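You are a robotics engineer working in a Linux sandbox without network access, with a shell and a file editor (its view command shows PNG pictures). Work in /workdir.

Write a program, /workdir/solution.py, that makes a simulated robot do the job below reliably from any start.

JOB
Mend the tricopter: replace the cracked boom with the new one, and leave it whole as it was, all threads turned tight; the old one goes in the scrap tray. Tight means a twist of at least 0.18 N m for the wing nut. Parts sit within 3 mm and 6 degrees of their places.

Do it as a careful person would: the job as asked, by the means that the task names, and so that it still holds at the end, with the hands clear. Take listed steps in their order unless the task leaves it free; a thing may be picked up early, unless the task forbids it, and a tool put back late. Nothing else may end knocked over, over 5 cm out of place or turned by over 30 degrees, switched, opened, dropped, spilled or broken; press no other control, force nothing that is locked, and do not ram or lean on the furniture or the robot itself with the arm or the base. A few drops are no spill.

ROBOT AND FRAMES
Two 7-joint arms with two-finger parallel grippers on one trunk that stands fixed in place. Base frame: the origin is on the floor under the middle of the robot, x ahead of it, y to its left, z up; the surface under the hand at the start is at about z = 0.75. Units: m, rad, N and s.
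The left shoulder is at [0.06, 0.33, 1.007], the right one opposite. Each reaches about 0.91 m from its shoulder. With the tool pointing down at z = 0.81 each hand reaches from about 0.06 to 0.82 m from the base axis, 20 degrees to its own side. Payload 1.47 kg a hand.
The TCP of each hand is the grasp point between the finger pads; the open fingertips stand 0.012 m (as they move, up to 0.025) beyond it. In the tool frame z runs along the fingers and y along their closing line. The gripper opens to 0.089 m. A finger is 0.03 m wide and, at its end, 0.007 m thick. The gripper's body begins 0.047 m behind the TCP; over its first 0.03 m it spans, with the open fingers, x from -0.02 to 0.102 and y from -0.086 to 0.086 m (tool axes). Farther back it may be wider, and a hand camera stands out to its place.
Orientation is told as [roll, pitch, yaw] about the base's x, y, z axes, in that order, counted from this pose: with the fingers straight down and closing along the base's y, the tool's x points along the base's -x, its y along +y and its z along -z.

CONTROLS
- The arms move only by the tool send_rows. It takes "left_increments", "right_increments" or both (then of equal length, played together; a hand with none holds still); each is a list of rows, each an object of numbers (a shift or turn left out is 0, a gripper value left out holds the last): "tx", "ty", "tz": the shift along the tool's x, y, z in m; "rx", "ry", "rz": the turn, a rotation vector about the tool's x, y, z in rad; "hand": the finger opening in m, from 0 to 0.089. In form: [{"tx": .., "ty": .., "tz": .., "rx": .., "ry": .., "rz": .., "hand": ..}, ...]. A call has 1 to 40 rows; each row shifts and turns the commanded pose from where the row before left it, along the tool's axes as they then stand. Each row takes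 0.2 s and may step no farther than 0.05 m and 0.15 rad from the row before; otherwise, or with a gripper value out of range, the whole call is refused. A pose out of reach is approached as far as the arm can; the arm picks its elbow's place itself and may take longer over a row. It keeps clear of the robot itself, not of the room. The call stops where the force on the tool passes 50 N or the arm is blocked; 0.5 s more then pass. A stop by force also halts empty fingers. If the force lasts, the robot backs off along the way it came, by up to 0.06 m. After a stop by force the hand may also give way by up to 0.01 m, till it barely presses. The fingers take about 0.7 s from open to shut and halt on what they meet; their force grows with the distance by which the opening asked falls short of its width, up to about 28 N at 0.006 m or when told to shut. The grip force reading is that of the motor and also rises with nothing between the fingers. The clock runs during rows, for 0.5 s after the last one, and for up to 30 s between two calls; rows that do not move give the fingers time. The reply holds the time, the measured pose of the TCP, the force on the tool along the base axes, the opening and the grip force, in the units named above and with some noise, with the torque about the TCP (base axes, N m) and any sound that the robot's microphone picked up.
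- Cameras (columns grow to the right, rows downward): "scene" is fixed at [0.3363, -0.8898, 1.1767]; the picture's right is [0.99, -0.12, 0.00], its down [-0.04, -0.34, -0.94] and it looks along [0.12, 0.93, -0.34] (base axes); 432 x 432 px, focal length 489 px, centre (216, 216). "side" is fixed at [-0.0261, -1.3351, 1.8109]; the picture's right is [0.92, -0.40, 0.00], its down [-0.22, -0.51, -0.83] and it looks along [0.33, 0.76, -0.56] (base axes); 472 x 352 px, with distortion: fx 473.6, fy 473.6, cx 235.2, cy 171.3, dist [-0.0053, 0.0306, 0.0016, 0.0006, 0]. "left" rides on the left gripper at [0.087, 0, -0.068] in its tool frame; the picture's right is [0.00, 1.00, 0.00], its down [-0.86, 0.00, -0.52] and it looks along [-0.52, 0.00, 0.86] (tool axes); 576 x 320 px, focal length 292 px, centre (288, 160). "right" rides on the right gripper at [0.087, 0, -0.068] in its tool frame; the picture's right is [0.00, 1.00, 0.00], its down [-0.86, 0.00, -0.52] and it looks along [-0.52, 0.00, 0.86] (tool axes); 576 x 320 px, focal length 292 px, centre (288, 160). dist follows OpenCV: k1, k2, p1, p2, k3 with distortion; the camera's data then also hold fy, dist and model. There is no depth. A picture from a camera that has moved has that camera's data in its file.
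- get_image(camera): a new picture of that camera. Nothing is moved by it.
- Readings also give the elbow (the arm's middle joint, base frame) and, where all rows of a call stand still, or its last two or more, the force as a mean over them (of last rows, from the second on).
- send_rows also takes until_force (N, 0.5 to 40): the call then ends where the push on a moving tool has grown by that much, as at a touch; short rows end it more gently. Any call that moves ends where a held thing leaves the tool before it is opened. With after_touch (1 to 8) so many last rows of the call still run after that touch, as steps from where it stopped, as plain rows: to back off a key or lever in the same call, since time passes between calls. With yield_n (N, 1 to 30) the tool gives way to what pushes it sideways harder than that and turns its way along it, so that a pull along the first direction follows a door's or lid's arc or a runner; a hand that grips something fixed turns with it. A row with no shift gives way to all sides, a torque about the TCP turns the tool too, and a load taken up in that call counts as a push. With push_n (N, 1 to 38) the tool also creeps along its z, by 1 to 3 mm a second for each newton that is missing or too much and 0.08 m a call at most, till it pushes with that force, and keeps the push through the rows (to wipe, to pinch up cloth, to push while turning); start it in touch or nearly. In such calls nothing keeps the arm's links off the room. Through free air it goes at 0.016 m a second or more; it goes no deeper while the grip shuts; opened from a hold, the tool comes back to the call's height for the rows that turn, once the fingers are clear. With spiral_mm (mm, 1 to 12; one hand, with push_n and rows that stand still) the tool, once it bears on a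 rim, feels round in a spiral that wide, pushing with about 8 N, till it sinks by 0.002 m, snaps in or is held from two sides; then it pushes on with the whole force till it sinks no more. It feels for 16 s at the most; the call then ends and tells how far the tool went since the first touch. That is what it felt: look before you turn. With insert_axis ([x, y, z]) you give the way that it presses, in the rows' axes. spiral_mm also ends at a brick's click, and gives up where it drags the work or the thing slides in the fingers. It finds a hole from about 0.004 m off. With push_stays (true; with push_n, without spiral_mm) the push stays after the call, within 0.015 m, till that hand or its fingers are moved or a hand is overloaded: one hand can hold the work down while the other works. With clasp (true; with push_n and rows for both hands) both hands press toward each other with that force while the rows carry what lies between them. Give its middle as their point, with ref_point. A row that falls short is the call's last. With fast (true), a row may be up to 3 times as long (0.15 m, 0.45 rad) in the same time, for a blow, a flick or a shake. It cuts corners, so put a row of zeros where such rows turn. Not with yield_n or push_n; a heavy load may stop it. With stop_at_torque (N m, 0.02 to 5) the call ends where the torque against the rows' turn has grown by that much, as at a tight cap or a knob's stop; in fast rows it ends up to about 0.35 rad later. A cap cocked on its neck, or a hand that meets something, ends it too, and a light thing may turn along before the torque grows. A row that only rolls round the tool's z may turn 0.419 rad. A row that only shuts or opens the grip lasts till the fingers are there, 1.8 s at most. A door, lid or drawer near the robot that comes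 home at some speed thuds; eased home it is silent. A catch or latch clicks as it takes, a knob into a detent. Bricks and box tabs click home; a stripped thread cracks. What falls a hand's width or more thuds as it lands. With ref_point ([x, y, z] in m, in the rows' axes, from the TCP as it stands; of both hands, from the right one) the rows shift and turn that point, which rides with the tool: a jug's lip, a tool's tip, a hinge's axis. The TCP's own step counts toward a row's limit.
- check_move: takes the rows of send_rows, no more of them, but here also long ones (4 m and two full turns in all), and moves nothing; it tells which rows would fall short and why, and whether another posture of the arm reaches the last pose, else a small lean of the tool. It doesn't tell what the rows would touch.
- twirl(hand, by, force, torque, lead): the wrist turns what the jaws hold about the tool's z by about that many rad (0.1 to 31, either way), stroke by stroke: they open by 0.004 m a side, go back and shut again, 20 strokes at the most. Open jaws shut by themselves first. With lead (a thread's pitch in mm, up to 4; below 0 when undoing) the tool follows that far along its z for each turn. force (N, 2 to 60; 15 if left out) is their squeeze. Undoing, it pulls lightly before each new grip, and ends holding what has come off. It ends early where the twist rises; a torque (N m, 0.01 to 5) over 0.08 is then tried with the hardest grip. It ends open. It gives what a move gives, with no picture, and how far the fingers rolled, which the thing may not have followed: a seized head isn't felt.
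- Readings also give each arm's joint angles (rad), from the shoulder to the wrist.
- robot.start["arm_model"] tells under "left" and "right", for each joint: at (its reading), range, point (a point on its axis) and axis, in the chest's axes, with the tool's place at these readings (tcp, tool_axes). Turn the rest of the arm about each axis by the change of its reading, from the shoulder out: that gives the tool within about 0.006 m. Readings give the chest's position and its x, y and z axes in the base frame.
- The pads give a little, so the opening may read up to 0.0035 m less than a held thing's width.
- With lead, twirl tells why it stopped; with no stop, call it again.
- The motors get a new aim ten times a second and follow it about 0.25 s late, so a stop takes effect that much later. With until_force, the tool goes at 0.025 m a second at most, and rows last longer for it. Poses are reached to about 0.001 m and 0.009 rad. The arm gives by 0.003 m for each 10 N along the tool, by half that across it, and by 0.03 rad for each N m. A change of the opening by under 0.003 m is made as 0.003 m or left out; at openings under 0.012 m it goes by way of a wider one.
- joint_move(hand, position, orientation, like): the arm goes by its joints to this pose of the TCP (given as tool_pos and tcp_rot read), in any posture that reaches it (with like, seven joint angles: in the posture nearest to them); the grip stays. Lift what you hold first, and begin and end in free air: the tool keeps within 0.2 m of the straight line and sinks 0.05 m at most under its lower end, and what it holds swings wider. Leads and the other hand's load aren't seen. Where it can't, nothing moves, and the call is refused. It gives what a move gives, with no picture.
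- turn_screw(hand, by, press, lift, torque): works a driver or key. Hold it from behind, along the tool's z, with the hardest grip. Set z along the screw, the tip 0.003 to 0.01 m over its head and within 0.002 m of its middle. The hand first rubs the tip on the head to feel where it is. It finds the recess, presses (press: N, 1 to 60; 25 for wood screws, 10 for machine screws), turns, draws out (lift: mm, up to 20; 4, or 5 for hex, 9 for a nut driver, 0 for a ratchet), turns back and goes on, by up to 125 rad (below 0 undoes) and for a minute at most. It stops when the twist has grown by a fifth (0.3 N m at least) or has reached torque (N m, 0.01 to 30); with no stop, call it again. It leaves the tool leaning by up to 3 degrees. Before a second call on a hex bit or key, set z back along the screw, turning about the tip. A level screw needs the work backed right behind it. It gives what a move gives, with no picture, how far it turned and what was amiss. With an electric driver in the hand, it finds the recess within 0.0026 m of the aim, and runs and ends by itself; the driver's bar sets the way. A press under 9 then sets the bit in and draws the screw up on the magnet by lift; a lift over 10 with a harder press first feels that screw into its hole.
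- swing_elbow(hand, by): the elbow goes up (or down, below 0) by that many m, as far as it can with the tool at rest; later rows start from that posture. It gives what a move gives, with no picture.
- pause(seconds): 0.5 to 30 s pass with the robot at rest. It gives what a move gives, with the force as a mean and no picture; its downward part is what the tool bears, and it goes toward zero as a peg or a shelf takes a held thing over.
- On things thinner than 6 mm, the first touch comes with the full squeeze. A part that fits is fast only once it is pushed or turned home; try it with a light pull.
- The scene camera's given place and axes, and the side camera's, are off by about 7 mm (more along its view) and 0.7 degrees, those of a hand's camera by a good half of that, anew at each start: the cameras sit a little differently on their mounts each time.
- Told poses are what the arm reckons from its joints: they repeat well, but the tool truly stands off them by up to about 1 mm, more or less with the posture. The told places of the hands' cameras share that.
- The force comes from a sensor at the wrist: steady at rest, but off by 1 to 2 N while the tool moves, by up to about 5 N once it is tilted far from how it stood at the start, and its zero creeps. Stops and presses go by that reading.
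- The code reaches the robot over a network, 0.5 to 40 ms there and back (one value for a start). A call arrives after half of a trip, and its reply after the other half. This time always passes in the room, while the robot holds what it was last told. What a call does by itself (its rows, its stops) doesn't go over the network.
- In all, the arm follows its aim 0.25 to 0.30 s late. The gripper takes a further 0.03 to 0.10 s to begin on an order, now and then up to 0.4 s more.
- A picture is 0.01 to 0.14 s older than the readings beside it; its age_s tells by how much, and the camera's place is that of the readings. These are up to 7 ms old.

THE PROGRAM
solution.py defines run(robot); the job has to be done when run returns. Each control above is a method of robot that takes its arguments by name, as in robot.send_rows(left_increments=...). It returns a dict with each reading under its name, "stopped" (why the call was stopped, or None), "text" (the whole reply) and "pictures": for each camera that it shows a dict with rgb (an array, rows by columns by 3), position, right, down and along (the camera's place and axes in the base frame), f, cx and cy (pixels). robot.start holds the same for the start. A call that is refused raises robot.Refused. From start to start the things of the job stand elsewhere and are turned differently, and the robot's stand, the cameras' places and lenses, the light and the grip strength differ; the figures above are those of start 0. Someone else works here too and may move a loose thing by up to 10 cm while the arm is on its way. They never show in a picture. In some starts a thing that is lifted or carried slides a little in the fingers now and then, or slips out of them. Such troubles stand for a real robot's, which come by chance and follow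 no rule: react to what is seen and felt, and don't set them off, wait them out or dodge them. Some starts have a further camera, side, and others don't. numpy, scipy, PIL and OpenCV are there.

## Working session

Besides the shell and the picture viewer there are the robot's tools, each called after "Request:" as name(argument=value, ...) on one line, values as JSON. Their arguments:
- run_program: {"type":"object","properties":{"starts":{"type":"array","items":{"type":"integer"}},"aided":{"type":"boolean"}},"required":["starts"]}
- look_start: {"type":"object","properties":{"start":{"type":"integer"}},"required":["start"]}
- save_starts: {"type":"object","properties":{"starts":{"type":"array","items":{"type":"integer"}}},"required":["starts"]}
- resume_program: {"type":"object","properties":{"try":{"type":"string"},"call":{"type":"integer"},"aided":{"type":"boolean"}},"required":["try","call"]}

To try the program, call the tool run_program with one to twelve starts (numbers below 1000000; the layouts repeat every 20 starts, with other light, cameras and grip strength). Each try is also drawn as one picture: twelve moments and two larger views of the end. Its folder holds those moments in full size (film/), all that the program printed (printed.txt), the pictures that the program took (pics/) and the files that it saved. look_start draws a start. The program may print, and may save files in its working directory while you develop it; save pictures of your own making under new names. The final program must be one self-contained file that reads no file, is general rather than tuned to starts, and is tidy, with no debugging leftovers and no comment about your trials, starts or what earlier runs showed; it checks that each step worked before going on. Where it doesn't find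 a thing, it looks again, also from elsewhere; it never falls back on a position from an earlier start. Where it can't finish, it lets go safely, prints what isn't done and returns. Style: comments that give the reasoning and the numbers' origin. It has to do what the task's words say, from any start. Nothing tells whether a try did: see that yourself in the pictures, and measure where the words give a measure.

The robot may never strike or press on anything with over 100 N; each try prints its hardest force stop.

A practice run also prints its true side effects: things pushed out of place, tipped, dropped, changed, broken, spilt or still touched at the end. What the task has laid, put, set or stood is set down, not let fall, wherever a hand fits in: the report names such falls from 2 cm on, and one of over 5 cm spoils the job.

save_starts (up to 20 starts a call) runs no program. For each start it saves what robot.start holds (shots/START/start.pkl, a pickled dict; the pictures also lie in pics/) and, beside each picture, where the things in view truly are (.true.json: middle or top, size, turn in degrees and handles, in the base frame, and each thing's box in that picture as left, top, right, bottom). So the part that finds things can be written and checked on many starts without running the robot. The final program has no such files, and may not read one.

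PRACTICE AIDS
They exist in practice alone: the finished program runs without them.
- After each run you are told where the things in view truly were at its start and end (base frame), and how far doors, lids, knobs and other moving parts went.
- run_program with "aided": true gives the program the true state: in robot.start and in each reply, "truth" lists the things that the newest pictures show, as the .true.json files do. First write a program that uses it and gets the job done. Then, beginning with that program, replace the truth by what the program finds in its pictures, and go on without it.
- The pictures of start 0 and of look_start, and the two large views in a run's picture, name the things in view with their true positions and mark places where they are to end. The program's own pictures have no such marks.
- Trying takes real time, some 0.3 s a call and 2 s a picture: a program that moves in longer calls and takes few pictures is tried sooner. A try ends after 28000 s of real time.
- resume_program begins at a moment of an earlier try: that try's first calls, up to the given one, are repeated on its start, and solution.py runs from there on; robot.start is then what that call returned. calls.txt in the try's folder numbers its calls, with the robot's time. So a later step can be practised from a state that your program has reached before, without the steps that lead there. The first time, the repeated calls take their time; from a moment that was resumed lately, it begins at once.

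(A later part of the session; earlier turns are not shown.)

```bash
cd /workdir && cat arm.py dev.py inj.py build.sh
```

```text
# ---------------------------------------------------------------- the arms

class Mishap(Exception):
    """A step went wrong; it can be begun again after a new look."""


class Slip(Mishap):
    pass


ROW_KEYS = ('tx', 'ty', 'tz', 'rx', 'ry', 'rz')
UPPER_ARM, FOREARM = 0.298, 0.351
WRIST_OUT, WRIST_UP = 0.076, 0.247


def corner(a, b, opposite):
    return math.acos(np.clip((a * a + b * b - opposite * opposite) / (2 * a * b), -1, 1))


def angles(T):
    return Rotation.from_matrix(T[:3, :3]).as_euler('xyz')


def turn_between(A, B):
    return Rotation.from_matrix(relative(A, B)[:3, :3]).magnitude()


class Arm:
    def __init__(self, robot, side):
        self.robot, self.side = robot, side
        self.sign = 1 if side == 'left' else -1
        start = robot.start
        self.shoulder = start['chest position'] + start['arm_model'][side]['point'][0] @ np.array(start['chest axes'])
        self.mount = np.zeros(6)
        self.width = None
        self.resting = side == 'right'
        self.stuck = False
        self.read(start)
        self.aim = self.pose

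    def read(self, reply):
        side = self.side
        roll, pitch, yaw = reply[side + '_tcp_rot']
        self.pose = frame(reply[side + '_tool_pos'], yaw, pitch, roll)
        self.force = np.array(reply.get(side + '_mean force', reply[side + '_wrist_force']))
        self.twist = reply[side + '_wrist_torque'][2]
        self.gap = reply[side + '_finger_gap']
        self.joints = reply[side + '_joint angles']
        self.wrist = self.joints[6]

    def look(self):
        views = []
        while not views or (len(views) < 3 and views[-1].washed_out > 0.04):
            views.append(View(self.robot.get_image(camera=self.side)['pictures'][self.side], self.mount, self.gap))
        return min(views, key=lambda view: view.washed_out)

    def bearing(self, p):
        return math.atan2(p[1] - self.shoulder[1], p[0] - self.shoulder[0])

    def wrist_at(self, p, yaw):
        return wrap(self.sign * (yaw - self.bearing(p)) - math.pi)

    def yaw_for(self, p, wrist):
        return self.bearing(p) + self.sign * (wrist + math.pi)

    def nearest_yaw(self, T, period, wrist):
        wanted = self.yaw_for(origin(T), wrist)
        return wanted + wrap(yaw_of(T) - wanted, period)

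    def reach(self, z):
        return WRIST_OUT + math.sqrt((UPPER_ARM + FOREARM) ** 2 - (z + WRIST_UP - self.shoulder[2]) ** 2)

    def in_reach(self, p):
        out = np.clip(apart(p, self.shoulder), 0.25, self.reach(p[2]) - 0.02)
        return at(self.shoulder + out * heading(self.bearing(p)), p[2])

    def row(self, shift=(0, 0, 0), turn=(0, 0, 0)):
        shift, turn = np.round(shift, 4), np.round(turn, 4)
        step = frame(shift)
        step[:3, :3] = Rotation.from_rotvec(turn).as_matrix()
        self.aim = self.aim @ step
        return dict(zip(ROW_KEYS, map(float, [*FLIP @ shift, *FLIP @ turn])))

    def line(self, goal, step=0.04, turn=None):
        start, first = origin(self.aim), angles(self.aim)
        shift, change = origin(goal) - start, wrap(angles(goal) - first)
        change[2] = change[2] if turn is None else turn
        n = max(1, math.ceil(max(np.linalg.norm(shift) / step, np.linalg.norm(change) / 0.14)))
        rows = []
        for t in np.arange(1, n + 1) / n:
            ahead = relative(self.aim, frame(start + t * shift, *(first + t * change)[::-1]))
            rows.append(self.row(origin(ahead), Rotation.from_matrix(ahead[:3, :3]).as_rotvec()))
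        return rows

    def spin(self, angle, step=0.4):
        n = math.ceil(abs(angle) / step)
        return [self.row(turn=(0, 0, angle / n)) for _ in range(n)]

    def play(self, rows, **how):
        for i in range(0, len(rows), 40):
            reply = self.robot.send_rows(**{self.side + '_increments': rows[i:i + 40]}, **how)
            self.read(reply)
            if reply['stopped']:
                self.aim = self.pose
                break
        if self.width is not None and self.gap < self.width - 0.003:
            self.width = None
            raise Slip('it slipped out of the fingers')
        return reply['stopped']

    def winding(self, goal):
        short = wrap(yaw_of(goal) - yaw_of(self.aim))
        swing = self.bearing(origin(goal)) - self.bearing(origin(self.aim))

        def end(turn):
            return abs(self.wrist + self.sign * (turn - swing))
        turns = [short + k * 2 * math.pi for k in (0, -1, 1)]
        if min(map(end, turns)) > 2.6:
            aim = self.aim
            for turn in sorted((t for t in turns if end(t) < 3.7), key=lambda t: end(t) + 0.1 * abs(t)):
                rows, self.aim = self.line(goal, 0.05, turn), aim
                rows = rows if len(rows) <= 40 else None
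                if rows and 'every row is in reach' in self.robot.check_move(**{self.side + '_increments': rows})['text']:
                    return turn
        return min(turns, key=end)

    def twisted(self):
        return self.stuck or abs(self.joints[0]) > 1.7 or abs(self.joints[2]) > 1.5

    def lift_elbow(self):
        self.read(self.robot.swing_elbow(hand=self.side, by=0.3))

    def swing(self, goal, lean=0.0):
        p, (roll, pitch, yaw) = origin(goal), angles(goal)
        out, up = apart(p, self.shoulder) - WRIST_OUT, p[2] + WRIST_UP - self.shoulder[2]
        span = math.hypot(out, up)
        shoulder = math.atan2(out, up) - corner(UPPER_ARM, span, FOREARM) - 0.177
        elbow = 3.54 - corner(UPPER_ARM, FOREARM, span)
        like = [-self.sign * self.bearing(p) - lean, shoulder, lean, elbow, 0, math.pi - shoulder - elbow, self.wrist_at(p, yaw)]
        reply = self.robot.joint_move(hand=self.side, position=p.tolist(), orientation=[roll, pitch, yaw], like=like)
        self.read(reply)
        self.aim, self.stuck = self.pose, False
        if reply['stopped']:
            raise Mishap('the arm was stopped: ' + reply['stopped'])

    def go(self, goal, step=0.04, gap=None, exact=False, **how):
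        for _ in range(3):
            far = apart(origin(goal), origin(self.aim)) > 0.08 or turn_between(goal, self.aim) > 0.6
            rows = self.line(goal, step, self.winding(goal))
            if gap is not None:
                rows[0]['hand'] = gap
            stop = self.play(rows, **how)
            if stop:
                raise Mishap('the hand was stopped: ' + stop)
            miss, skew = np.linalg.norm(origin(goal) - origin(self.pose)), turn_between(goal, self.pose)
            if miss > 0.004 or skew > 0.04:
                self.lift_elbow()
                self.aim = self.pose
                continue
            if far:
                self.lift_elbow()
            if exact and (np.linalg.norm(origin(goal) - origin(self.pose)) > 0.0007 or skew > 0.008):
                self.aim = self.pose
                self.play(self.line(goal))
            return
        self.stuck = True
        raise Mishap('the %s hand cannot reach there' % self.side)

    def by(self, shift):
        return shifted(self.aim, shift)

    def lower(self, z, force=3.0, slow=0.012):
        rows = self.line(raised(self.aim, z + slow), 0.005) if self.aim[2, 3] > z + slow + 0.001 else []
        rows += self.line(raised(self.aim, z), 0.001)
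        return self.play(rows, until_force=force) is not None

    def rest(self):
        self.play([{}] * 4)
        return self.force

    def grip(self, width, squeeze=0.011):
        self.play([{'hand': max(0.0, width - squeeze)}])
        if abs(self.gap - width) > 0.003:
            raise Mishap('the fingers closed on %.0f mm instead of %.0f' % (1000 * self.gap, 1000 * width))
        self.width = self.gap

    def release(self, gap):
        self.width = None
        self.play([{'hand': gap}])


# ======== development only
import json as _json, traceback as _tb, builtins as _b
np.set_printoptions(suppress=True, linewidth=200, precision=4)
_S = dict(n=0, t=0.0, truth=[], rec=[])
def _log(*a):
    with open('log.txt', 'a') as f: _b.print(f"{_S['n']:3d} {_S['t']:5.0f}", *a, file=f)
def print(*a):
    _b.print(*a); _log('PRINT', *a)
    if isinstance(a[-1], (ValueError, cv2.error)): _log(_tb.format_exc())
def _who(): return '>'.join(f.name for f in _tb.extract_stack() if not f.name.startswith('_') and f.name in vars(Job) and f.name not in ('persist', 'travel', 'look'))
class _Robot:
    def __init__(s, r): s.r = r; s.start = r.start; s.Refused = r.Refused
    def __getattr__(s, k):
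        def _f(**kw):
            _S['n'] += 1
            o = getattr(s.r, k)(**kw); _S['t'] = o.get('time', _S['t'])
            side = 'left' if 'left_increments' in kw or kw.get('hand') == 'left' or kw.get('camera') == 'left' else 'right'
            if k == 'get_image':
                _S['truth'] = o.get('truth', []); a = getattr(_S['job'], side)
                for t in _S['truth']:
                    if t['name'] in ('tricopter hub', 'scrap tray', 'cracked boom', 'clamp disc', 'wing nut', 'leaflet'):
                        c = _S.setdefault('c', {}).get(t['name']); _S['c'][t['name']] = t['centre']
                        if c is not None and t['name'] in ('tricopter hub', 'scrap tray', 'leaflet') and apart(c, t['centre']) > 0.008: _log('MOVED', t['name'], c, t['centre'])
                _S['rec'].append(dict(n=_S['n'], tag=_who(), side=side, pose=a.pose.tolist(), gap=a.gap, mount=list(a.mount), z=_S['job'].z, truth=_S['truth'], where={k: v.tolist() for k, v in _S['job'].where.items()}))
                _json.dump(_S['rec'], open('rec.json', 'w')); _log('pic', _who())
            elif k == 'check_move': _log('check', o['text'][:150])
            elif k == 'joint_move': _log(side[0], 'joint', _who(), o[side + '_tool_pos'], 'E', o[side + '_elbow'], np.round(o[side + '_joint angles'], 2), o['stopped'] or '')
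            elif k == 'send_rows':
                h = [l for l in o['text'].split('\n') if 'heard' in l]
                _log(side[0], _who(), len(kw[side + '_increments']), 'p', o[side + '_tool_pos'], 'y', o[side + '_tcp_rot'][2], 'q7', o[side + '_joint angles'][6], 'F', o.get(side + '_mean force', o[side + '_wrist_force']), 'T', o[side + '_wrist_torque'][2], 'g', o[side + '_finger_gap'], *(['Ey', o['left_elbow'][1]] if side == 'left' else []), *(['Q', np.round(o[side + '_joint angles'][:6], 1)] if 'stand_up' in _who() or abs(o[side + '_joint angles'][0]) > 1.7 else []), ('STOP ' + o['stopped'][:40]) if o['stopped'] else '', *h)
            return o
        return _f
def _true(name, T):
    n = {'hub': 'tricopter hub', 'tray': 'scrap tray', 'old boom': 'cracked boom', 'new boom': 'boom'}.get(name, name); out = []
    for t in _S['truth']:
        if t['name'] == n:
            y = math.radians(t['yaw']); c = np.array(t['centre'])
            if name == 'hub': c = c + 0.02975 * heading(y + math.pi / 2); y -= math.pi / 6
            if 'boom' in name: c = c - 0.0585 * heading(y)
            out.append((apart(c, origin(T)) if T is not None else 0, c, y, t['tilt'], t['foot_top_z']))
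    if not out: return ''
    _, c, y, tilt, z = min(out, key=lambda o: o[0])
    if T is None: return f'truth {c} tilt {tilt} z {z}'
    per = {'clamp disc': math.pi / 3, 'wing nut': math.pi, 'tray': math.pi}.get(name, 2 * math.pi)
    return f"err {((origin(T) - c)[:2] * 1000).round(1)} {math.degrees(wrap(yaw_of(T) - y, per)):.1f} tilt {tilt} z {z}"
def _wrap(cls, k, f):
    g = getattr(cls, k)
    def _w(*a, **kw):
        o = g(*a, **kw); f(o, *a); return o
    setattr(cls, k, _w)
_wrap(Job, '__init__', lambda o, j, r: _S.update(job=j))
_wrap(Job, 'spy', lambda T, j, v, n: _log('  spy', n, None if T is None else (origin(T), round(math.degrees(yaw_of(T)), 1), round(T[2, 2], 2)), _true(n, T)))
_wrap(Job, 'over_hub', lambda o, j, f: _log('  hub', origin(j.where['hub']), round(math.degrees(yaw_of(j.where['hub'])), 1), _true('hub', j.where['hub'])))
_wrap(Job, 'feel_table', lambda o, j: _log('  table', j.z))
_wrap(Job, 'calibrate', lambda o, j, a: _log('  mount', a.mount))
_wrap(Job, 'rivet_misses', lambda o, j: _log('  rivet miss', [None if m is None else (m * 1000).round(1).tolist() for m in o]))
_wrap(Job, 'rescue', lambda o, j, a, n, v: _log('  rescue', n, o))
_wrap(Job, 'nut_on_stud', lambda o, j, w: _log('  nut rise', o[1]))
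TRIES = 3
_wrap(Job, 'fetch', lambda o, j, a, n: _log('  inside', n, origin(o) * 1000, yaw_of(o)))
_run = run
def run(robot):
    try: _run(_Robot(robot))
    except Exception:
        _log(_tb.format_exc()); raise


# ======== development only: drop what is carried once
import zlib as _z
TRIES = 4
_play = Arm.play
def _inj(self, rows, **how):
    j = _S.get('job')
    if 'plan' not in _S:
        r = np.random.default_rng(_z.crc32(np.array(self.robot.start['pictures']['scene']['rgb']).tobytes()))
        _S['plan'] = [_CASES[r.integers(len(_CASES))], r.random(), r.integers(2)]
        _log('PLAN', _S['plan'])
    (step, sub), frac, skip = _S['plan']
    w = _who()
    if j is not None and j.held is not None and self.width is not None and not _S.get('done') and w.startswith(step) and w.split('>')[-1] in sub and len(rows) > 3:
        _S['done'] = True
        k = max(1, int(len(rows) * frac)); key = self.side + '_increments'
        self.read(self.robot.send_rows(**{key: rows[:k][:39] + [{'hand': min(0.089, self.gap + 0.03)}]}))
        self.read(self.robot.send_rows(**{key: [{}] * 3 + [{'hand': max(0, self.width - 0.011)}]}))
        self.aim = self.pose; self.width = None
        _log('INJECTED', j.held)
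        raise Slip('it slipped out of the fingers (injected)')
    return _play(self, rows, **how)
Arm.play = _inj
_CASES = [('fit_new_boom', ('over_hub',))] * 4 + [('fit_new_boom', ('lift',))] + [('scrap_old_boom', ('across_tray', 'park'))] * 3 + [('scrap_old_boom', ('lift',))] + \
    [('take_disc_off', ('park',)), ('put_disc_back', ('over_hub',)), ('screw_nut_on', ('over_hub',)), ('take_nut_off', ('park',))]
#!/bin/bash
cd /workdir; cat see.py arm.py job.py > solution.py
for f in "$@"; do cat $f >> solution.py; done
python3 -m py_compile solution.py && python3 -m pyflakes solution.py 2>/dev/null; wc -l solution.py
```

```bash
cd /workdir && sed -n 1,430p job.py
```

```text
# ---------------------------------------------------------------- the job

Part = namedtuple('Part', 'pieces grip width opening middle radius')
PARTS = {
    'wing nut': Part([NUT], frame((0, 0, 0.037)), 0.004, 0.03, 0.0, 0.02),
    'clamp disc': Part([DISC], frame((0, 0, 0.025)), 0.055, 0.075, 0.0, 0.03),
    'old boom': Part(BOOM, frame((0.051, 0, 0.029)), 0.012, 0.036, 0.058, 0.072),
    'new boom': Part(BOOM, frame((0.051, 0, 0.029)), 0.012, 0.036, 0.058, 0.072),
}
Toppled = namedtuple('Toppled', 'pinch width opening tilt')
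TOPPLED = {
    'wing nut': Toppled((0, 0, 0.0163), 0.035, 0.048, math.radians(65)),
    'new boom': Toppled((0.111, 0, 0.041), 0.028, 0.044, math.radians(75)),
}
DISC_Z, NUT_Z, STUD_Z = 0.018, 0.030, 0.038
CARRY = 0.056
HOVER = 0.105
CLEAR_OF_WINGS = 0.045
PITCH = 0.001
TRIES = 5


class Job:
    def __init__(self, robot):
        self.robot = robot
        self.right, self.left = Arm(robot, 'right'), Arm(robot, 'left')
        self.z = 0.75
        self.bare = np.zeros(GRID.shape[:2], bool)
        self.where = {}
        self.seats = {0, 1, 2}
        self.held = None
        self.give = self.zero = self.slack = None
        self.strokes = 0
        self.disc_yaw = None
        self.disc_wrist = 0.0
        self.first_views = [self.note(View(robot.start['pictures'][arm.side], arm.mount, arm.gap)) for arm in (self.right, self.left)]

    # ---- looking

    def note(self, view):
        self.bare |= view.plan(morph(view.table, cv2.MORPH_OPEN, 3), self.z) > 0.9
        return view

    def look(self, arm):
        return self.note(arm.look())

    def loose(self, p):
        sticks = np.vstack([place(seat(self.where['hub'], k), stick(0, 0.11)) for k in self.seats])
        return np.linalg.norm(sticks[:, :2] - p[:2], axis=1).min() > 0.012 and self.near_a_hand(p)

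    def boom_in(self, view, name):
        prior = self.where.get(name)
        T = fit_boom(view, prior) if prior is not None and upright(prior) else None
        if T is not None:
            return T
        for quality, T in find_booms(view, self.z, self.loose):
            if quality > 0.68 and cracked(view, T) == (name == 'old boom'):
                fitted = fit_boom(view, T) if upright(T) else None
                if fitted is not None:
                    return fitted
                if min(apart(p, self.middle('hub')) for p in place(T, stick(-0.009, 0.125))) > 0.045:
                    return T
        return None

    def disc_in(self, view):
        prior = self.where.get('clamp disc')
        found = find_disc(view, self.z + DISC_Z, prior)
        if found and apart(origin(found[0]), self.middle('hub')) < 0.005:
            return found[0]
        found = find_disc(view, self.z, prior)
        out = apart(origin(found[0]), self.middle('hub')) if found else 0
        return found[0] if out > 0.07 and (out < 0.15 or view.on_table(place(found[0], ring(0.045, 0, 24))) > 0.4) else None

    def spy(self, view, name):
        prior = self.where.get(name)
        if name == 'hub':
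            T = None if prior is None else fit_hub(view, prior)
            T = find_hub(view, self.z, prior) if T is None else T
        elif name == 'tray':
            T = find_tray(view, self.z, prior)
        elif name == 'clamp disc':
            T = self.disc_in(view)
        elif name == 'wing nut':
            T = find_nut(view, self.z, prior, self.loose)
        else:
            T = self.boom_in(view, name)
        if T is None or not self.near_a_hand(origin(T)):
            return None
        self.where[name] = T
        return T

    def near_a_hand(self, p):
        return p[0] > 0.2 and abs(p[1]) < 0.65 and min(apart(p, arm.shoulder) for arm in (self.right, self.left)) < 0.8

    def middle(self, name):
        return place(self.where[name], (PARTS[name].middle if name in PARTS else 0, 0, 0))

    def around(self, arm, p):
        for wrist in np.array([2.35, 0.8, -0.8, -2.35]) * (1 if arm.wrist > 0 else -1):
            yaw = arm.yaw_for(p, wrist)
            self.travel(arm, frame(arm.in_reach(at(p + 0.01 * heading(yaw), self.z + 0.2)), yaw), 0.08)
            yield self.look(arm)

    def all_over(self, arm):
        for out, wrist in ((0.48, -2.2), (0.48, 0.0), (0.48, 2.2), (0.58, 2.8), (0.58, 0.0)):
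            for bearing in ((0.1, 0.65, -0.3) if arm is self.right else (-0.2, -0.7)):
                p = arm.in_reach(at(arm.shoulder + out * heading(bearing), self.z + 0.25))
                self.travel(arm, frame(p, arm.yaw_for(p, wrist)))
                yield self.look(arm)

    def search(self, arm, name):
        if self.held is not None:
            self.put_aside(arm)
            self.search(arm, name)
            raise Mishap('the %s had been moved' % name)
        for _ in range(3 * (name in self.where)):
            views = []
            for view in self.around(arm, self.middle(name)):
                if self.spy(view, name) is not None:
                    return self.where[name]
                views.append(view)
            if name not in PARTS or not self.rescue(arm, name, views):
                break
        for view in self.all_over(arm):
            if self.spy(view, name) is not None:
                return self.where[name]
        raise Mishap('the %s is nowhere to be seen' % name)

    def sight(self, arm, name):
        T = self.spy(self.look(arm), name)
        return self.search(arm, name) if T is None else T

    def over_hub(self, offset):
        arm = self.right
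        for _ in range(4):
            hub = self.where['hub']
            self.travel(arm, offset(hub))
            view = self.look(arm)
            T = fit_hub(view, hub)
            if T is None and self.spy(view, 'hub') is None:
                self.search(arm, 'hub')
            elif T is not None:
                self.where['hub'] = T
                return view
        raise Mishap('the hub cannot be made out')

    # ---- finding room

    def walls(self):
        _, labels = cv2.connectedComponents((~morph(self.bare, cv2.MORPH_CLOSE, 3)).astype(np.uint8))
        return depth(labels != labels[0, 0])

    def room(self, but):
        room = depth(morph(self.bare, cv2.MORPH_CLOSE, 3))
        for name in self.where.keys() - {but}:
            extent = {'hub': 0.148, 'tray': 0.112}.get(name) or PARTS[name].radius
            room = np.minimum(room, distances(self.middle(name)) - extent)
        return room

    def free_spot(self, arms, radius, cost, but=None):
        views = self.all_over(arms[0])
        while True:
            room = self.room(but)
            total = cost + 3 * np.clip(0.12 - self.walls(), 0, None) + 3 * np.clip(radius + 0.03 - room, 0, None)
            total[room < radius] = np.inf
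            for arm in arms:
                out = distances(arm.shoulder)
                total += 3 * np.clip(out - 0.58, 0, None)
                total[(out < (0.3 if arm is self.right else 0.38)) | (out > 0.68)] = np.inf
            if np.isfinite(total.min()):
                return at(GRID[np.unravel_index(total.argmin(), total.shape)], self.z)
            if self.held is not None or next(views, None) is None:
                raise Mishap('there is no free place on the table')

    def travel(self, arm, goal, gap=None, exact=False):
        other = self.left if arm is self.right else self.right
        self.withdraw(other)
        if arm.resting or (arm.twisted() and self.held is None):
            if arm.aim[2, 3] < self.z + HOVER + 0.05:
                arm.go(raised(arm.aim, self.z + HOVER + 0.06), 0.02)
            p = arm.in_reach(at(origin(goal), max(goal[2, 3], self.z + HOVER + 0.06)))
            arm.resting = False
            arm.swing(frame(p, arm.yaw_for(p, np.clip(arm.wrist_at(p, yaw_of(goal)), -2.8, 2.8))))
        high = max(arm.aim[2, 3], goal[2, 3])
        if apart(origin(arm.aim), origin(goal)) > 0.02 or turn_between(arm.aim, goal) > 0.2:
            high = max(high, self.z + (HOVER if self.held is None else CARRY + PARTS[self.held].grip[2, 3]))
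        if high > arm.aim[2, 3] + 0.002:
            arm.go(raised(arm.aim, min(high, self.z + HOVER + 0.02)) if arm.aim[2, 3] < self.z + HOVER else arm.aim, 0.015)
        step = 0.04 if self.held is None else 0.025
        start, end = origin(arm.aim), origin(goal)
        if turn_between(arm.aim, goal) > 0.6 and high < self.z + 0.18:
            walls = self.walls()
            if walls[distances(start, end) < CELL].min(initial=1) < 0.1:
                detour = distances(start) + distances(end) + 9 * (walls < 0.11) + 9 * (distances(arm.shoulder) > 0.66)
                via = at(GRID[np.unravel_index(detour.argmin(), detour.shape)], high)
                for T in (arm.aim, goal):
                    arm.go(frame(via, yaw_of(T) + arm.bearing(via) - arm.bearing(origin(T))), step)
        if goal[2, 3] < self.z + HOVER - 0.002 and goal[2, 3] < high - 0.002:
            arm.go(raised(goal, min(high, self.z + HOVER)), step, gap)
            arm.go(goal, 0.01, exact=exact, until_force=5)
        else:
            arm.go(goal, step, gap, exact)

    def withdraw(self, arm):
        if not arm.resting:
            if arm.aim[2, 3] < self.z + HOVER + 0.02:
                arm.go(raised(arm.aim, self.z + HOVER + 0.02), 0.02)
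            p = at(arm.shoulder + 0.32 * heading(0.2 * arm.sign - 0.3), self.z + (0.3 if arm is self.right else 0.45))
            arm.swing(frame(p, arm.yaw_for(p, np.clip(arm.wrist, -2.4, 2.4))), 0.35)
            arm.resting = True

    # ---- picking up and setting down

    def grip_pose(self, arm, name):
        T = self.where[name]
        if not upright(T):
            if name not in TOPPLED:
                return frame(at(place(T, (0.051, 0, 0.012)), self.z + 0.027), yaw_of(T))
            z = self.z + fingertip(TOPPLED[name].width) + 0.0006
            return frame(at(place(T, TOPPLED[name].pinch), z), math.atan2(-T[1, 2], -T[0, 2]))
        if name == 'wing nut':
            T = frame(origin(T), arm.nearest_yaw(T, math.pi, 0.0))
        elif name == 'clamp disc':
            T = frame(origin(T), self.disc_grip_yaw(arm, T))
        return T @ PARTS[name].grip

    def disc_grip_yaw(self, arm, T):
        if T[2, 3] > self.z + 0.01:
            return arm.nearest_yaw(self.where['hub'], math.pi / 3, 0.0)
        return arm.yaw_for(origin(T), 0.0)

    def reach_for(self, arm, name):
        unseen = blocked = 0
        for _ in range(8):
            standing = upright(self.where[name])
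            hold = PARTS[name] if standing else TOPPLED.get(name, PARTS[name])
            self.travel(arm, raised(self.grip_pose(arm, name), self.z + HOVER), hold.opening)
            self.sight(arm, name)
            goal = self.grip_pose(arm, name)
            if apart(origin(goal), origin(arm.aim)) > 0.015 or turn_between(goal, arm.aim) > 0.2 or \
                    arm.aim[2, 3] > self.z + HOVER + 0.01 or upright(self.where[name]) != standing:
                continue
            arm.go(raised(goal, max(goal[2, 3] + 0.03, self.z + 0.078)), 0.02, exact=True)
            if arm.lower(goal[2, 3], 4.0, 0.0):
                blocked += 1
                if blocked > standing:
                    self.rescue(arm, name, list(self.around(arm, self.middle(name))))
            elif standing and self.spy(self.look(arm), name) is None and not unseen:
                unseen += 1
            else:
                goal = self.grip_pose(arm, name)
                if apart(origin(goal), origin(arm.pose)) < 0.006 and turn_between(goal, arm.pose) < 0.15:
                    if np.linalg.norm(origin(goal) - origin(arm.pose)) > 0.0008 or turn_between(goal, arm.pose) > 0.02:
                        arm.aim = arm.pose
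                        arm.go(goal)
                    return hold
        raise Mishap('the %s could not be gripped' % name)

    def fetch(self, arm, name):
        if name not in self.where:
            self.search(arm, name)
        for _ in range(4):
            hold = self.reach_for(arm, name)
            arm.grip(hold.width)
            self.held = name
            if hold is PARTS[name]:
                inside = relative(arm.pose, self.where[name])
                yaw = yaw_of(inside) if name == 'clamp disc' else yaw_of(inside) - wrap(yaw_of(inside), math.pi)
                return frame((inside[0, 3], 0, inside[2, 3]), yaw)
            self.stand_up(arm)
        raise Mishap('the %s will not stand' % name)

    def stand_up(self, arm):
        name = self.held
        here, radius, room = origin(arm.pose), PARTS[name].radius + 0.03, self.room(name)
        plans = []
        for wrist in (-0.85, 0.85):
            yaw = arm.yaw_for(here, wrist)
            behind = [ndimage.shift(room, -d * heading(yaw)[:2] / CELL, order=0) for d in (0.06, 0.12)]
            cost = distances(here) + 4 * np.clip(0.05 - np.minimum(*behind), 0, None) + 3 * np.clip(0.5 - distances(arm.shoulder), 0, None)
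            p = self.free_spot([arm], radius, cost, name)
            plans.append((cost.flat[distances(p).argmin()] + 0.02 * abs(arm.wrist - wrist), p, yaw))
        _, p, yaw = min(plans, key=lambda plan: plan[0])
        self.lift(arm)
        self.travel(arm, frame(at(p, arm.aim[2, 3]), yaw))
        tilted = frame(at(p, self.z + 0.075), yaw, TOPPLED[name].tilt)
        arm.go(tilted, 0.02, until_force=10)
        arm.lower(self.z + 0.015, 3.0, 0.045)
        arm.release(TOPPLED[name].opening + 0.01)
        self.held = None
        self.where[name] = frame(at(p - 0.015 * heading(yaw), self.z), yaw)
        arm.go(arm.by(0.05 * arm.aim[:3, 2] + 0.02 * UP), 0.01)
        arm.go(frame(at(p, self.z + HOVER + 0.03), yaw), 0.02)
        self.sight(arm, name)

    def locate_askew(self, name, views):
        hub, part = self.where['hub'], PARTS[name]
        booms = [place(seat(hub, k), piece) for k in self.seats for piece in BOOM]
        others = [place(self.where[n], piece) for n in self.where.keys() & PARTS.keys() - {name} for piece in PARTS[n].pieces]
        fixed = [place(hub, piece) for piece in HUB] + [place(self.where['tray'], piece) for piece in TRAY_WALLS]
        points, _ = views[0].patch(at(self.middle(name), self.z), 0.13, 0.001)
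        floor = relief(booms + others + fixed, points)
        masks = []
        for view in views:
            if name == 'wing nut':
                mask = (greyness(view) > 0.6) & (view.norm[..., 1] > 0.62)
            else:
                mask = view.orange if name == 'clamp disc' else morph(view.timber, cv2.MORPH_CLOSE, 17)
            masks.append(mask & view.open & ~morph(outline(view, np.eye(4), booms), cv2.MORPH_DILATE, 3))
        for spots in carve(views, masks, points, floor):
            middle = spots.mean(0)
            size = np.linalg.norm(spots - middle, axis=1).max() / part.radius
            if 0.3 < size < 1.3 and self.bare[abs(distances(middle) - 0.09) < CELL].mean() > 0.35:
                tips, opening = pinch_for(spots, points, floor)
                if tips is not None:
                    return tips, opening
        return None, None

    def rescue(self, arm, name, views):
        tips, opening = self.locate_askew(name, views)
        if tips is None:
            return False
        part, here = PARTS[name], origin(tips)
        p = self.free_spot([arm], part.radius + 0.04, distances(here), name)
        goal = frame(here + 0.025 * UP, arm.nearest_yaw(tips, math.pi, 0.0))
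        self.travel(arm, raised(goal, self.z + HOVER), opening, exact=True)
        unloaded = arm.rest()
        arm.lower(goal[2, 3], 4.0, 0.0)
        self.where[name] = frame(at(here, self.z), yaw_of(goal)) @ frame((-part.middle, 0, 0))
        arm.play([{'hand': 0.0}])
        arm.go(arm.by(0.008 * UP), 0.002)
        if arm.gap > 0.002 and arm.rest()[2] > unloaded[2] - 1.8:
            arm.width, self.held = arm.gap, name
            arm.go(raised(arm.aim, self.z + HOVER + 0.015), 0.005)
            self.travel(arm, frame(at(p, arm.aim[2, 3]), yaw_of(goal)))
            arm.lower(self.z + 0.025, 5.0, 0.04)
            self.where[name] = shifted(self.where[name], at(p - here, 0))
        else:
            arm.go(arm.by(-0.008 * UP), 0.002)
        arm.release(opening)
        self.held = None
        return True

    def lift(self, arm):
        arm.go(raised(arm.aim, self.z + CARRY + PARTS[self.held].grip[2, 3]), 0.008)

    def set_down(self, arm, z):
        name = self.held
        arm.lower(z - 0.004, 3.0, 0.014)
        if arm.pose[2, 3] > z + 0.01:
            self.bare &= distances(origin(arm.pose)) > PARTS[name].radius
            raise Mishap('something lies where the %s was to be set down' % name)
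        arm.release(max(PARTS[name].opening, arm.gap + 0.012))
        self.held = None
        self.where[name] = raised(arm.pose @ np.linalg.inv(PARTS[name].grip), self.z)

    def park(self, arm, p, yaw):
        name = self.held
        self.travel(arm, frame(at(p, arm.aim[2, 3]), yaw))
        self.set_down(arm, self.z + PARTS[name].grip[2, 3])
        arm.go(raised(arm.aim, self.z + HOVER), 0.02)
        self.sight(arm, name)

    def put_aside(self, arm):
        name = self.held
        self.lift(arm)
        self.park(arm, self.free_spot([arm], PARTS[name].radius + 0.02, distances(origin(arm.aim)), name), yaw_of(arm.aim))

    def parking(self, name):
        hub = self.where['hub']
        cost = distances(origin(hub))
        for other in ('tray', 'new boom'):
            cost = cost + 2 * np.clip(0.12 - distances(place(hub, (0.08, 0, 0)), self.middle(other)), 0, None)
        if self.scrapper(seat(hub)) is None:
            cost = cost + np.clip(0.75 - distances(self.left.shoulder), 0, None)
        return self.free_spot([self.right], PARTS[name].opening / 2 + 0.025, cost, name)

    # ---- the steps

    def find(self, name):
        if name in self.where or not any(self.spy(view, name) is not None for view in self.first_views):
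            self.search(self.right, name)

    def survey(self):
        self.find('hub')
        self.calibrate(self.right)
        self.give = -0.0002 * heading(self.right.bearing(self.middle('hub'))) - 0.00055 * UP
        self.first_views[0].remount(self.right.mount)
        self.find('tray')
        self.find('new boom')
        if self.scrapper(seat(self.where['hub'])) is self.left:
            self.calibrate(self.left)

    def feel_table(self):
        arm = self.right
        p = self.free_spot([arm], 0.05, distances(origin(arm.pose)))
        self.travel(arm, frame(at(p, self.z + HOVER), arm.yaw_for(p, -2.2)), 0.0)
        if not arm.lower(self.z - 0.02, 4.0, 0.0):
            raise Mishap('the table is not where it should be')
        arm.go(arm.by(0.004 * UP))
        if not arm.lower(arm.aim[2, 3] - 0.008, 3.0):
            raise Mishap('the table is not where it should be')
        self.z = arm.pose[2, 3] - fingertip(arm.gap)
        arm.go(raised(arm.aim, self.z + HOVER), 0.03, gap=CLEAR_OF_WINGS)

    def calibrate(self, arm):
        seen = []
        for wrist, height in ((-2.2, 0.15), (-2.2, HOVER), (-0.7, HOVER), (0.8, HOVER), (2.2, HOVER), (2.2, 0.15)):
            p = arm.in_reach(at(origin(self.where['hub']), self.z + height))
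            self.travel(arm, frame(p, arm.yaw_for(p, wrist)), CLEAR_OF_WINGS)
            view = self.look(arm)
            found = find_disc(view, self.z + DISC_Z, self.where['hub'])
            if found:
                seen.append((view, *found))
            if not found or apart(origin(found[0]), origin(self.where['hub'])) > 0.02:
                self.sight(arm, 'hub')
        seen = [s for s in seen if apart(origin(s[1]), origin(seen[-1][1])) < 0.02]
        if len(seen) < 4:
            raise Mishap('the clamp disc was not seen well enough to check the camera')
        first = seen[0][1]

        def misses(x):
            out = [x[:6] / (0.012, 0.012, 0.02, 0.025, 0.025, 0.025)]
            for view, T, dots, uv in seen:
                view.remount(x[:6])
                sixths = yaw_of(T) - yaw_of(first) - wrap(yaw_of(T) - yaw_of(first), math.pi / 3)
                out.append((view.pixels(place(nudged(first, x[6:] + (0, 0, sixths)), dots)) - uv).ravel())
            return np.concatenate(out)
```

```bash
cd /workdir && sed -n 431,860p job.py
```

```text
        x = solve(misses, np.zeros(9))
        if np.median(np.abs(misses(x))) > 0.8:
            raise Mishap('the views of the clamp disc do not agree')
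        arm.mount = x[:6]
        disc = self.where['clamp disc'] = nudged(first, x[6:])
        self.where['hub'] = shifted(self.where['hub'], at(origin(disc) - origin(self.where['hub']), 0))
        self.disc_yaw = yaw_of(disc) - yaw_of(self.where['hub'])

    def on_stud(self, height, wrist=None, yaw=None):
        def offset(hub):
            p = origin(hub) + height * UP
            return frame(p, self.right.yaw_for(p, wrist) if yaw is None else yaw)
        return offset

    def nut_on_stud(self, wrist):
        view = self.over_hub(self.on_stud(HOVER, wrist))
        stud = origin(self.where['hub'])
        quality, nut = fit_nut(view, greyness(view), standing_nuts(stud + NUT_Z * UP))
        ray, offset = origin(nut) + 0.012 * UP - view.eye, (origin(nut) - stud)[:2]
        rise = np.clip(-ray[2] * (offset @ ray[:2]) / (ray[:2] @ ray[:2]), 0, 0.008)
        if quality < 0.45 or np.linalg.norm(offset + rise * ray[:2] / ray[2]) > 0.004:
            return None, None
        return nut, rise

    def pinch_nut(self, wrist):
        arm = self.right
        nut, rise = self.nut_on_stud(wrist)
        if nut is None:
            return None
        self.over_hub(self.on_stud(HOVER, yaw=arm.nearest_yaw(nut, math.pi, wrist)))
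        base = frame(origin(self.where['hub']) + (NUT_Z + rise * (rise > 0.002)) * UP, yaw_of(arm.aim)) @ PARTS['wing nut'].grip
        arm.go(base, 0.005, CLEAR_OF_WINGS, exact=True, until_force=5)
        self.zero, self.slack = arm.rest(), arm.twist
        arm.grip(0.004)
        return arm.aim

    def bear(self, base, force):
        arm = self.right
        for _ in range(5):
            arm.play(arm.line(shifted(arm.aim, origin(base) + force * self.give - origin(arm.aim)), 0.005) + [{}] * 3)
            miss = arm.force - self.zero - force * UP
            self.give = np.clip(self.give + miss * (0.0002, 0.0002, 0.0004) / force, (-0.0004, -0.0004, -0.0008), 0.0004)
            if np.abs(miss).max() < 2:
                break

    def hold_at(self, p):
        arm = self.right
        return arm.line(shifted(arm.aim, p - origin(arm.aim)), 0.007)

    def regrip(self, base, back, rise, look):
        arm = self.right
        arm.width = None
        p = origin(base) + rise * UP
        arm.play(self.hold_at(origin(base)) + [{'hand': CLEAR_OF_WINGS}] + self.hold_at(p) + arm.spin(back))
        hub = fit_hub(arm.look(), self.where['hub']) if look else None
        if hub is not None:
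            self.where['hub'] = hub
            p = at(origin(hub), p[2])
        if hub is not None or np.linalg.norm(origin(arm.pose) - p) > 0.0015:
            arm.aim = arm.pose
            arm.go(frame(p, yaw_of(arm.pose)))
        self.slack = arm.twist
        arm.grip(0.004)
        return arm.aim

    def nut_holds(self, base, lifts=(0.003,)):
        arm = self.right
        rows = self.hold_at(origin(base))
        for lift in lifts:
            arm.play(rows + arm.line(raised(arm.aim, base[2, 3] + lift), 0.002) + [{}] * 4)
            if arm.force[2] - self.zero[2] < -1.3:
                return True
            rows = []
        return False

    def risen(self, base):
        return base[2, 3] - self.z - NUT_Z - PARTS['wing nut'].grip[2, 3]

    def unscrew(self):
        arm = self.right
        base = self.pinch_nut(1.2)
        if base is None:
            return False
        self.bear(base, 15)
        turn = arm.wrist + math.pi / 2
        for stroke in range(24):
            nearly = self.risen(base) > 0.004
            rows = self.hold_at(origin(base) + (6 if nearly else 15) * self.give)
            if stroke == 0:
                rows += arm.spin(0.5, 0.1)
            if arm.play(rows + arm.spin(turn - 0.5 * (stroke == 0))):
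                raise Mishap('the wing nut does not turn')
            self.held = 'wing nut'
            if nearly and not self.nut_holds(base, (0.003, 0.009, 0.015, 0.02)):
                self.strokes = min(13, stroke + 1)
                return True
            self.held = None
            base = self.regrip(base, -math.pi, PITCH * turn / (2 * math.pi) * (self.risen(base) < 0.006), stroke % 3 == 0)
            turn = math.pi
        raise Mishap('the wing nut does not come off')

    def take_nut_off(self):
        arm = self.right
        p = self.parking('wing nut')
        if self.unscrew():
            self.lift(arm)
            self.park(arm, p, arm.yaw_for(p, 0.0))
        else:
            self.where.setdefault('wing nut', self.where['hub'])
            self.sight(arm, 'wing nut')

    def disc_on_stud(self):
        for wrist in (0.0, 0.8, 1.6, -0.8):
            T = self.spy(self.over_hub(self.on_stud(HOVER, wrist)), 'clamp disc')
            if T is not None:
                return apart(origin(T), self.middle('hub')) < 0.005
        return False

    def take_disc_off(self):
        arm = self.right
        if self.disc_on_stud():
            p = self.parking('clamp disc')
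            self.fetch(arm, 'clamp disc')
            self.disc_wrist = arm.wrist_at(origin(arm.pose), yaw_of(arm.pose))
            self.lift(arm)
            self.park(arm, p, arm.yaw_for(p, 0.0))
        else:
            self.sight(arm, 'clamp disc')

    def tray_goal(self, arm):
        tray = self.where['tray']
        spots = place(tray, box((-0.012, 0, 0.012), (-0.01, 0, 0.01), (0,)))
        reach = arm.reach(self.z + CARRY + 0.03) - 0.008
        p = min(spots, key=lambda p: apart(p, origin(tray)) + 9 * max(0, apart(p, arm.shoulder) + 0.007 - reach))
        yaw = arm.nearest_yaw(tray, math.pi, 0.0)
        p = p - 0.007 * heading(yaw)
        return frame(at(p, self.z + CARRY + 0.029), yaw) if apart(p, arm.shoulder) < reach else None

    def in_tray(self, view):
        inside = place(self.where['tray'], box(np.arange(-0.09, 0.09, 0.002), np.arange(-0.044, 0.045, 0.002), (0.02,)))
        return view.share(view.timber, inside) > 0.012 and view.share(view.red, inside) > 0.3

    def across_tray(self, arm, height):
        for _ in range(4):
            tray = self.where['tray']
            yaw = arm.nearest_yaw(tray @ frame((0, 0, 0), math.pi / 2), math.pi, 0.0)
            self.travel(arm, frame(arm.in_reach(at(origin(tray) + 0.03 * heading(yaw), self.z + height)), yaw))
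            view = self.look(arm)
            T = self.spy(view, 'tray')
            if T is None:
                self.search(arm, 'tray')
            elif apart(origin(T), origin(tray)) < 0.02:
                return view
        raise Mishap('the tray cannot be made out')

    def scrapper(self, boom):
        """The arm that reaches both the boom and the tray, if there is one."""
        grip = boom @ PARTS['old boom'].grip
        for arm in (self.right, self.left):
            if self.tray_goal(arm) is not None and apart(origin(grip), arm.shoulder) < 0.69 and \
                    (arm is self.right or abs(arm.wrist_at(origin(grip), yaw_of(grip))) < 2.8):
                return arm
        return None

    def pass_on(self, name, giver):
        arms = (self.right, self.left)
        p = self.free_spot(arms, 0.075, distances(self.middle(name)) + distances(self.middle('tray')), name)
        yaw = min(np.arange(0, 6.28, 0.1), key=lambda yaw: max(abs(arm.wrist_at(p, yaw)) for arm in arms))
        self.fetch(giver, name)
        self.lift(giver)
        self.park(giver, p, yaw)

    def scrap_old_boom(self):
        name = 'old boom'
        self.where.setdefault(name, seat(self.where['hub']))
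        self.seats.discard(0)
        if self.scrapper(self.where[name]) is None:
            self.pass_on(name, min((self.right, self.left), key=lambda arm: self.tray_goal(arm) is not None))
        arm = self.scrapper(self.where[name])
        if arm is None:
            raise Mishap('the tray is out of reach')
        self.fetch(arm, name)
        self.lift(arm)
        self.across_tray(arm, CARRY + 0.029)
        goal = self.tray_goal(arm)
        if goal is None:
            raise Mishap('the tray is out of reach')
        self.travel(arm, goal)
        self.set_down(arm, self.z + 0.004 + 0.029)
        if not self.in_tray(self.across_tray(arm, HOVER + 0.02)):
            raise Mishap('the old boom is not in the tray')
        del self.where[name]

    def rivet_misses(self):
        rays = [[], [], []]
        for turn in (0.9, -0.9):
            view = self.over_hub(lambda hub: hub @ frame((0, 0, HOVER), turn))
            for k in range(3):
                T = seat(self.where['hub'], k)
                uv = find_rivet(view, T, 0.008)
                if uv is not None:
                    way = view.onto(uv, self.z) - view.eye
                    across = np.eye(3) - np.outer(way, way) / (way @ way)
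                    rays[k].append((across, across @ (view.eye - place(T, RIVET))))
        return [np.linalg.solve(pair[0][0] + pair[1][0], pair[0][1] + pair[1][1]) if len(pair) == 2 else None
                for pair in rays]

    def fit_new_boom(self):
        arm, name = self.right, 'new boom'
        to_hand = np.linalg.inv(self.fetch(arm, name))
        self.lift(arm)
        self.over_hub(lambda hub: seat(hub) @ frame((-0.012, 0, CARRY)) @ to_hand)
        goal = seat(self.where['hub']) @ to_hand
        arm.go(shifted(goal, CARRY * UP))
        arm.go(shifted(goal, 0.02 * UP), 0.006, exact=True, until_force=5)
        for _ in range(4):
            arm.lower(goal[2, 3] - 0.005, 6.0, 0.02)
            grip = arm.pose
            arm.release(PARTS[name].opening)
            self.held = None
            self.where[name] = seat(self.where['hub'])
            miss = self.rivet_misses()[0]
            if miss is None or not -0.002 < miss[2] < 0.009:
                break
            if miss[2] < 0.0025 and math.hypot(*miss[:2]) < 0.0022:
                del self.where[name]
                self.seats.add(0)
                return
            self.travel(arm, grip, exact=True)
            arm.grip(PARTS[name].width)
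            self.held = name
            arm.go(arm.by(0.005 * UP), 0.002)
            arm.go(shifted(raised(grip, arm.aim[2, 3]), -at(miss, 0)), exact=True)
        raise Mishap('the new boom is not in its seat')

    def put_disc_back(self):
        arm, name = self.right, 'clamp disc'
        inside = self.fetch(arm, name)
        self.lift(arm)

        def over_stud(height):
            def offset(hub):
                wanted = frame(origin(hub), yaw_of(hub) + self.disc_yaw - yaw_of(inside))
                yaw = arm.nearest_yaw(wanted, math.pi / 3, self.disc_wrist) + yaw_of(inside)
                return frame(origin(hub) + height * UP, yaw) @ np.linalg.inv(inside)
            return offset
        self.over_hub(over_stud(CARRY))
        goal = over_stud(DISC_Z)(self.where['hub'])
        for hop in np.vstack([np.zeros(3), ring(0.001, 0, 6), ring(0.002, 0, 12)]):
            arm.go(shifted(goal, hop + (STUD_Z - DISC_Z + 0.005) * UP), 0.005, exact=True)
            arm.lower(goal[2, 3] - 0.004, 3.0, 0.03)
            if arm.pose[2, 3] < goal[2, 3] + 0.005:
                break
            if arm.pose[2, 3] < goal[2, 3] + 0.012:
                self.put_aside(arm)
                self.where['new boom'] = seat(self.where['hub'])
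                self.seats.discard(0)
                self.fit_new_boom()
                raise Mishap('the clamp disc stood high on the booms')
            arm.go(arm.by(0.005 * UP))
        else:
            raise Mishap('the clamp disc does not go over the stud')
        arm.release(PARTS[name].opening)
        self.held = None
        self.where[name] = raised(self.where['hub'], self.z + DISC_Z)
        if not self.disc_on_stud():
            raise Mishap('the clamp disc does not lie flat on the booms')

    def start_nut(self):
        arm, name = self.right, 'wing nut'
        inside = self.fetch(arm, name)
        self.lift(arm)
        self.over_hub(self.on_stud(CARRY + 0.037, -math.pi / 2))
        yaw = yaw_of(arm.aim)
        top = frame(origin(self.where['hub']) + STUD_Z * UP, yaw) @ frame(-origin(inside))
        for hop in np.vstack([np.zeros(3), ring(0.001, 0, 6)]):
            arm.go(shifted(top, hop + 0.006 * UP), 0.005, exact=True)
            self.zero = arm.rest()
            if not arm.lower(top[2, 3] - 0.008, 3.0, 0.02):
                break
            base = frame(origin(arm.pose), yaw)
            arm.play(self.hold_at(origin(base) + 4 * self.give) + arm.spin(-math.pi, 0.3))
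            if self.nut_holds(base):
                self.held = None
                del self.where[name]
                return shifted(base, min(0, 0.0065 - self.risen(base)) * UP)
            arm.go(arm.by(0.005 * UP))
            arm.play(arm.spin(math.pi))
        raise Mishap('the wing nut does not take the thread')

    def screw_nut_on(self):
        arm = self.right
        if 'wing nut' not in self.where:
            if self.nut_on_stud(0.0)[0] is not None:
                return
            self.take_nut_off()
        elif apart(self.middle('wing nut'), self.middle('hub')) < 0.04:
            self.take_nut_off()
        base = self.start_nut()
        for stroke in range(max(1, self.strokes - 4)):
            base = self.regrip(base, math.pi, -PITCH / 2, stroke % 3 == 0)
            if arm.play(self.hold_at(origin(base) + 12 * self.give) + arm.spin(arm.wrist - math.pi / 2), stop_at_torque=0.22):
                break
        self.leave_nut(base)

    def leave_nut(self, base):
        arm = self.right
        arm.play(self.hold_at(origin(base)))
        arm.release(CLEAR_OF_WINGS)

    def square_disc(self):
        arm, name = self.right, 'clamp disc'
        for _ in range(3):
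            seen = self.disc_on_stud()
            turn = wrap(yaw_of(self.where['hub']) + self.disc_yaw - yaw_of(self.where[name]), math.pi / 3)
            if not seen or abs(turn) < math.radians(2.5):
                return
            self.travel(arm, self.grip_pose(arm, name), PARTS[name].opening, exact=True)
            arm.grip(PARTS[name].width)
            arm.play(arm.spin(turn, 0.05))
            arm.release(PARTS[name].opening)

    def tighten_nut(self):
        base = self.pinch_nut(-math.pi / 2)
        if base is None:
            raise Mishap('the wing nut is not on the stud')
        for stroke in range(20):
            if self.tighten(base):
                return
            base = self.regrip(base, math.pi, -PITCH / 2 if self.risen(base) > 0.0003 else 0, stroke % 3 == 1)
        raise Mishap('the wing nut does not come tight')

    def tighten(self, base):
        arm = self.right
        self.bear(base, 20)
        for _ in range(40):
            twist = arm.twist - self.slack
            if twist > 0.29:
                arm.play(arm.spin(0.06))
                self.leave_nut(base)
                return True
            if arm.wrist > (1.5 if twist < 0.07 else 2.7):
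                return False
            if arm.play(arm.spin(-np.clip((0.31 - twist) / 1.1, 0.05, 0.27), 0.14)):
                raise Mishap('the wing nut is jammed')
        return False

    def inspect(self):
        nut, rise = self.nut_on_stud(0.0)
        if nut is None or rise > 0.003:
            raise Mishap('the wing nut is not down on the clamp disc')
        views = list(self.around(self.right, self.middle('hub')))
        for k in range(3):
            T = seat(self.where['hub'], k)
            if sum(taken(view, T) and not cracked(view, T) for view in views) < 2:
                raise Mishap('a sound boom is not seen in each seat')

    def finish(self, arm):
        if arm.width is not None:
            arm.lower(self.z + 0.02, 3.0, 0.03)
            arm.release(min(0.089, arm.gap + 0.02))
            self.held = None
        self.withdraw(arm)

    def recover(self):
        for arm in (self.right, self.left):
            arm.read(self.robot.pause(seconds=0.5))
            arm.aim = arm.pose
            if arm.width is not None and self.held is not None:
                self.put_aside(arm)
            elif arm.pose[2, 3] < self.z + HOVER + 0.03:
                if self.held is not None:
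                    self.where[self.held] = raised(arm.pose @ np.linalg.inv(PARTS[self.held].grip), self.z)
                    self.held = None
                arm.release(max(arm.gap + 0.012, 0.03))
                arm.go(raised(arm.aim, self.z + HOVER + 0.03), 0.02)

    def persist(self, step):
        troubles = (Mishap, self.robot.Refused, ValueError, cv2.error)
        for _ in range(TRIES):
            try:
                step()
                return True
            except troubles as mishap:
                print('Trying again:', mishap)
            try:
                self.recover()
            except troubles as mishap:
                print('While clearing the hands:', mishap)
        return False


def distances(a, b=None):
    offset = GRID - at(a, 0)
    if b is not None:
        way = at(b - a, 0)
        offset = offset - np.clip(offset @ way / max(way @ way, 1e-9), 0, 1)[..., None] * way
    return np.linalg.norm(offset, axis=2)


def run(robot):
    job = Job(robot)
    steps = [('feel the table', job.feel_table),
             ('find the parts', job.survey),
             ('take the wing nut off', job.take_nut_off),
             ('take the clamp disc off', job.take_disc_off),
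             ('lay the cracked boom in the scrap tray', job.scrap_old_boom),
             ('fit the new boom', job.fit_new_boom),
             ('put the clamp disc back', job.put_disc_back),
             ('screw the wing nut on', job.screw_nut_on),
             ('turn the clamp disc as it was', job.square_disc),
             ('tighten the wing nut', job.tighten_nut),
             ('check the tricopter', job.inspect)]
    for i, (_, step) in enumerate(steps):
        if not job.persist(step):
            print('Not done: ' + '; '.join(what for what, _ in steps[i:]))
            break
    else:
        print('The tricopter is mended.')
    for arm in (job.left, job.right):
        job.persist(lambda: job.finish(arm))
```

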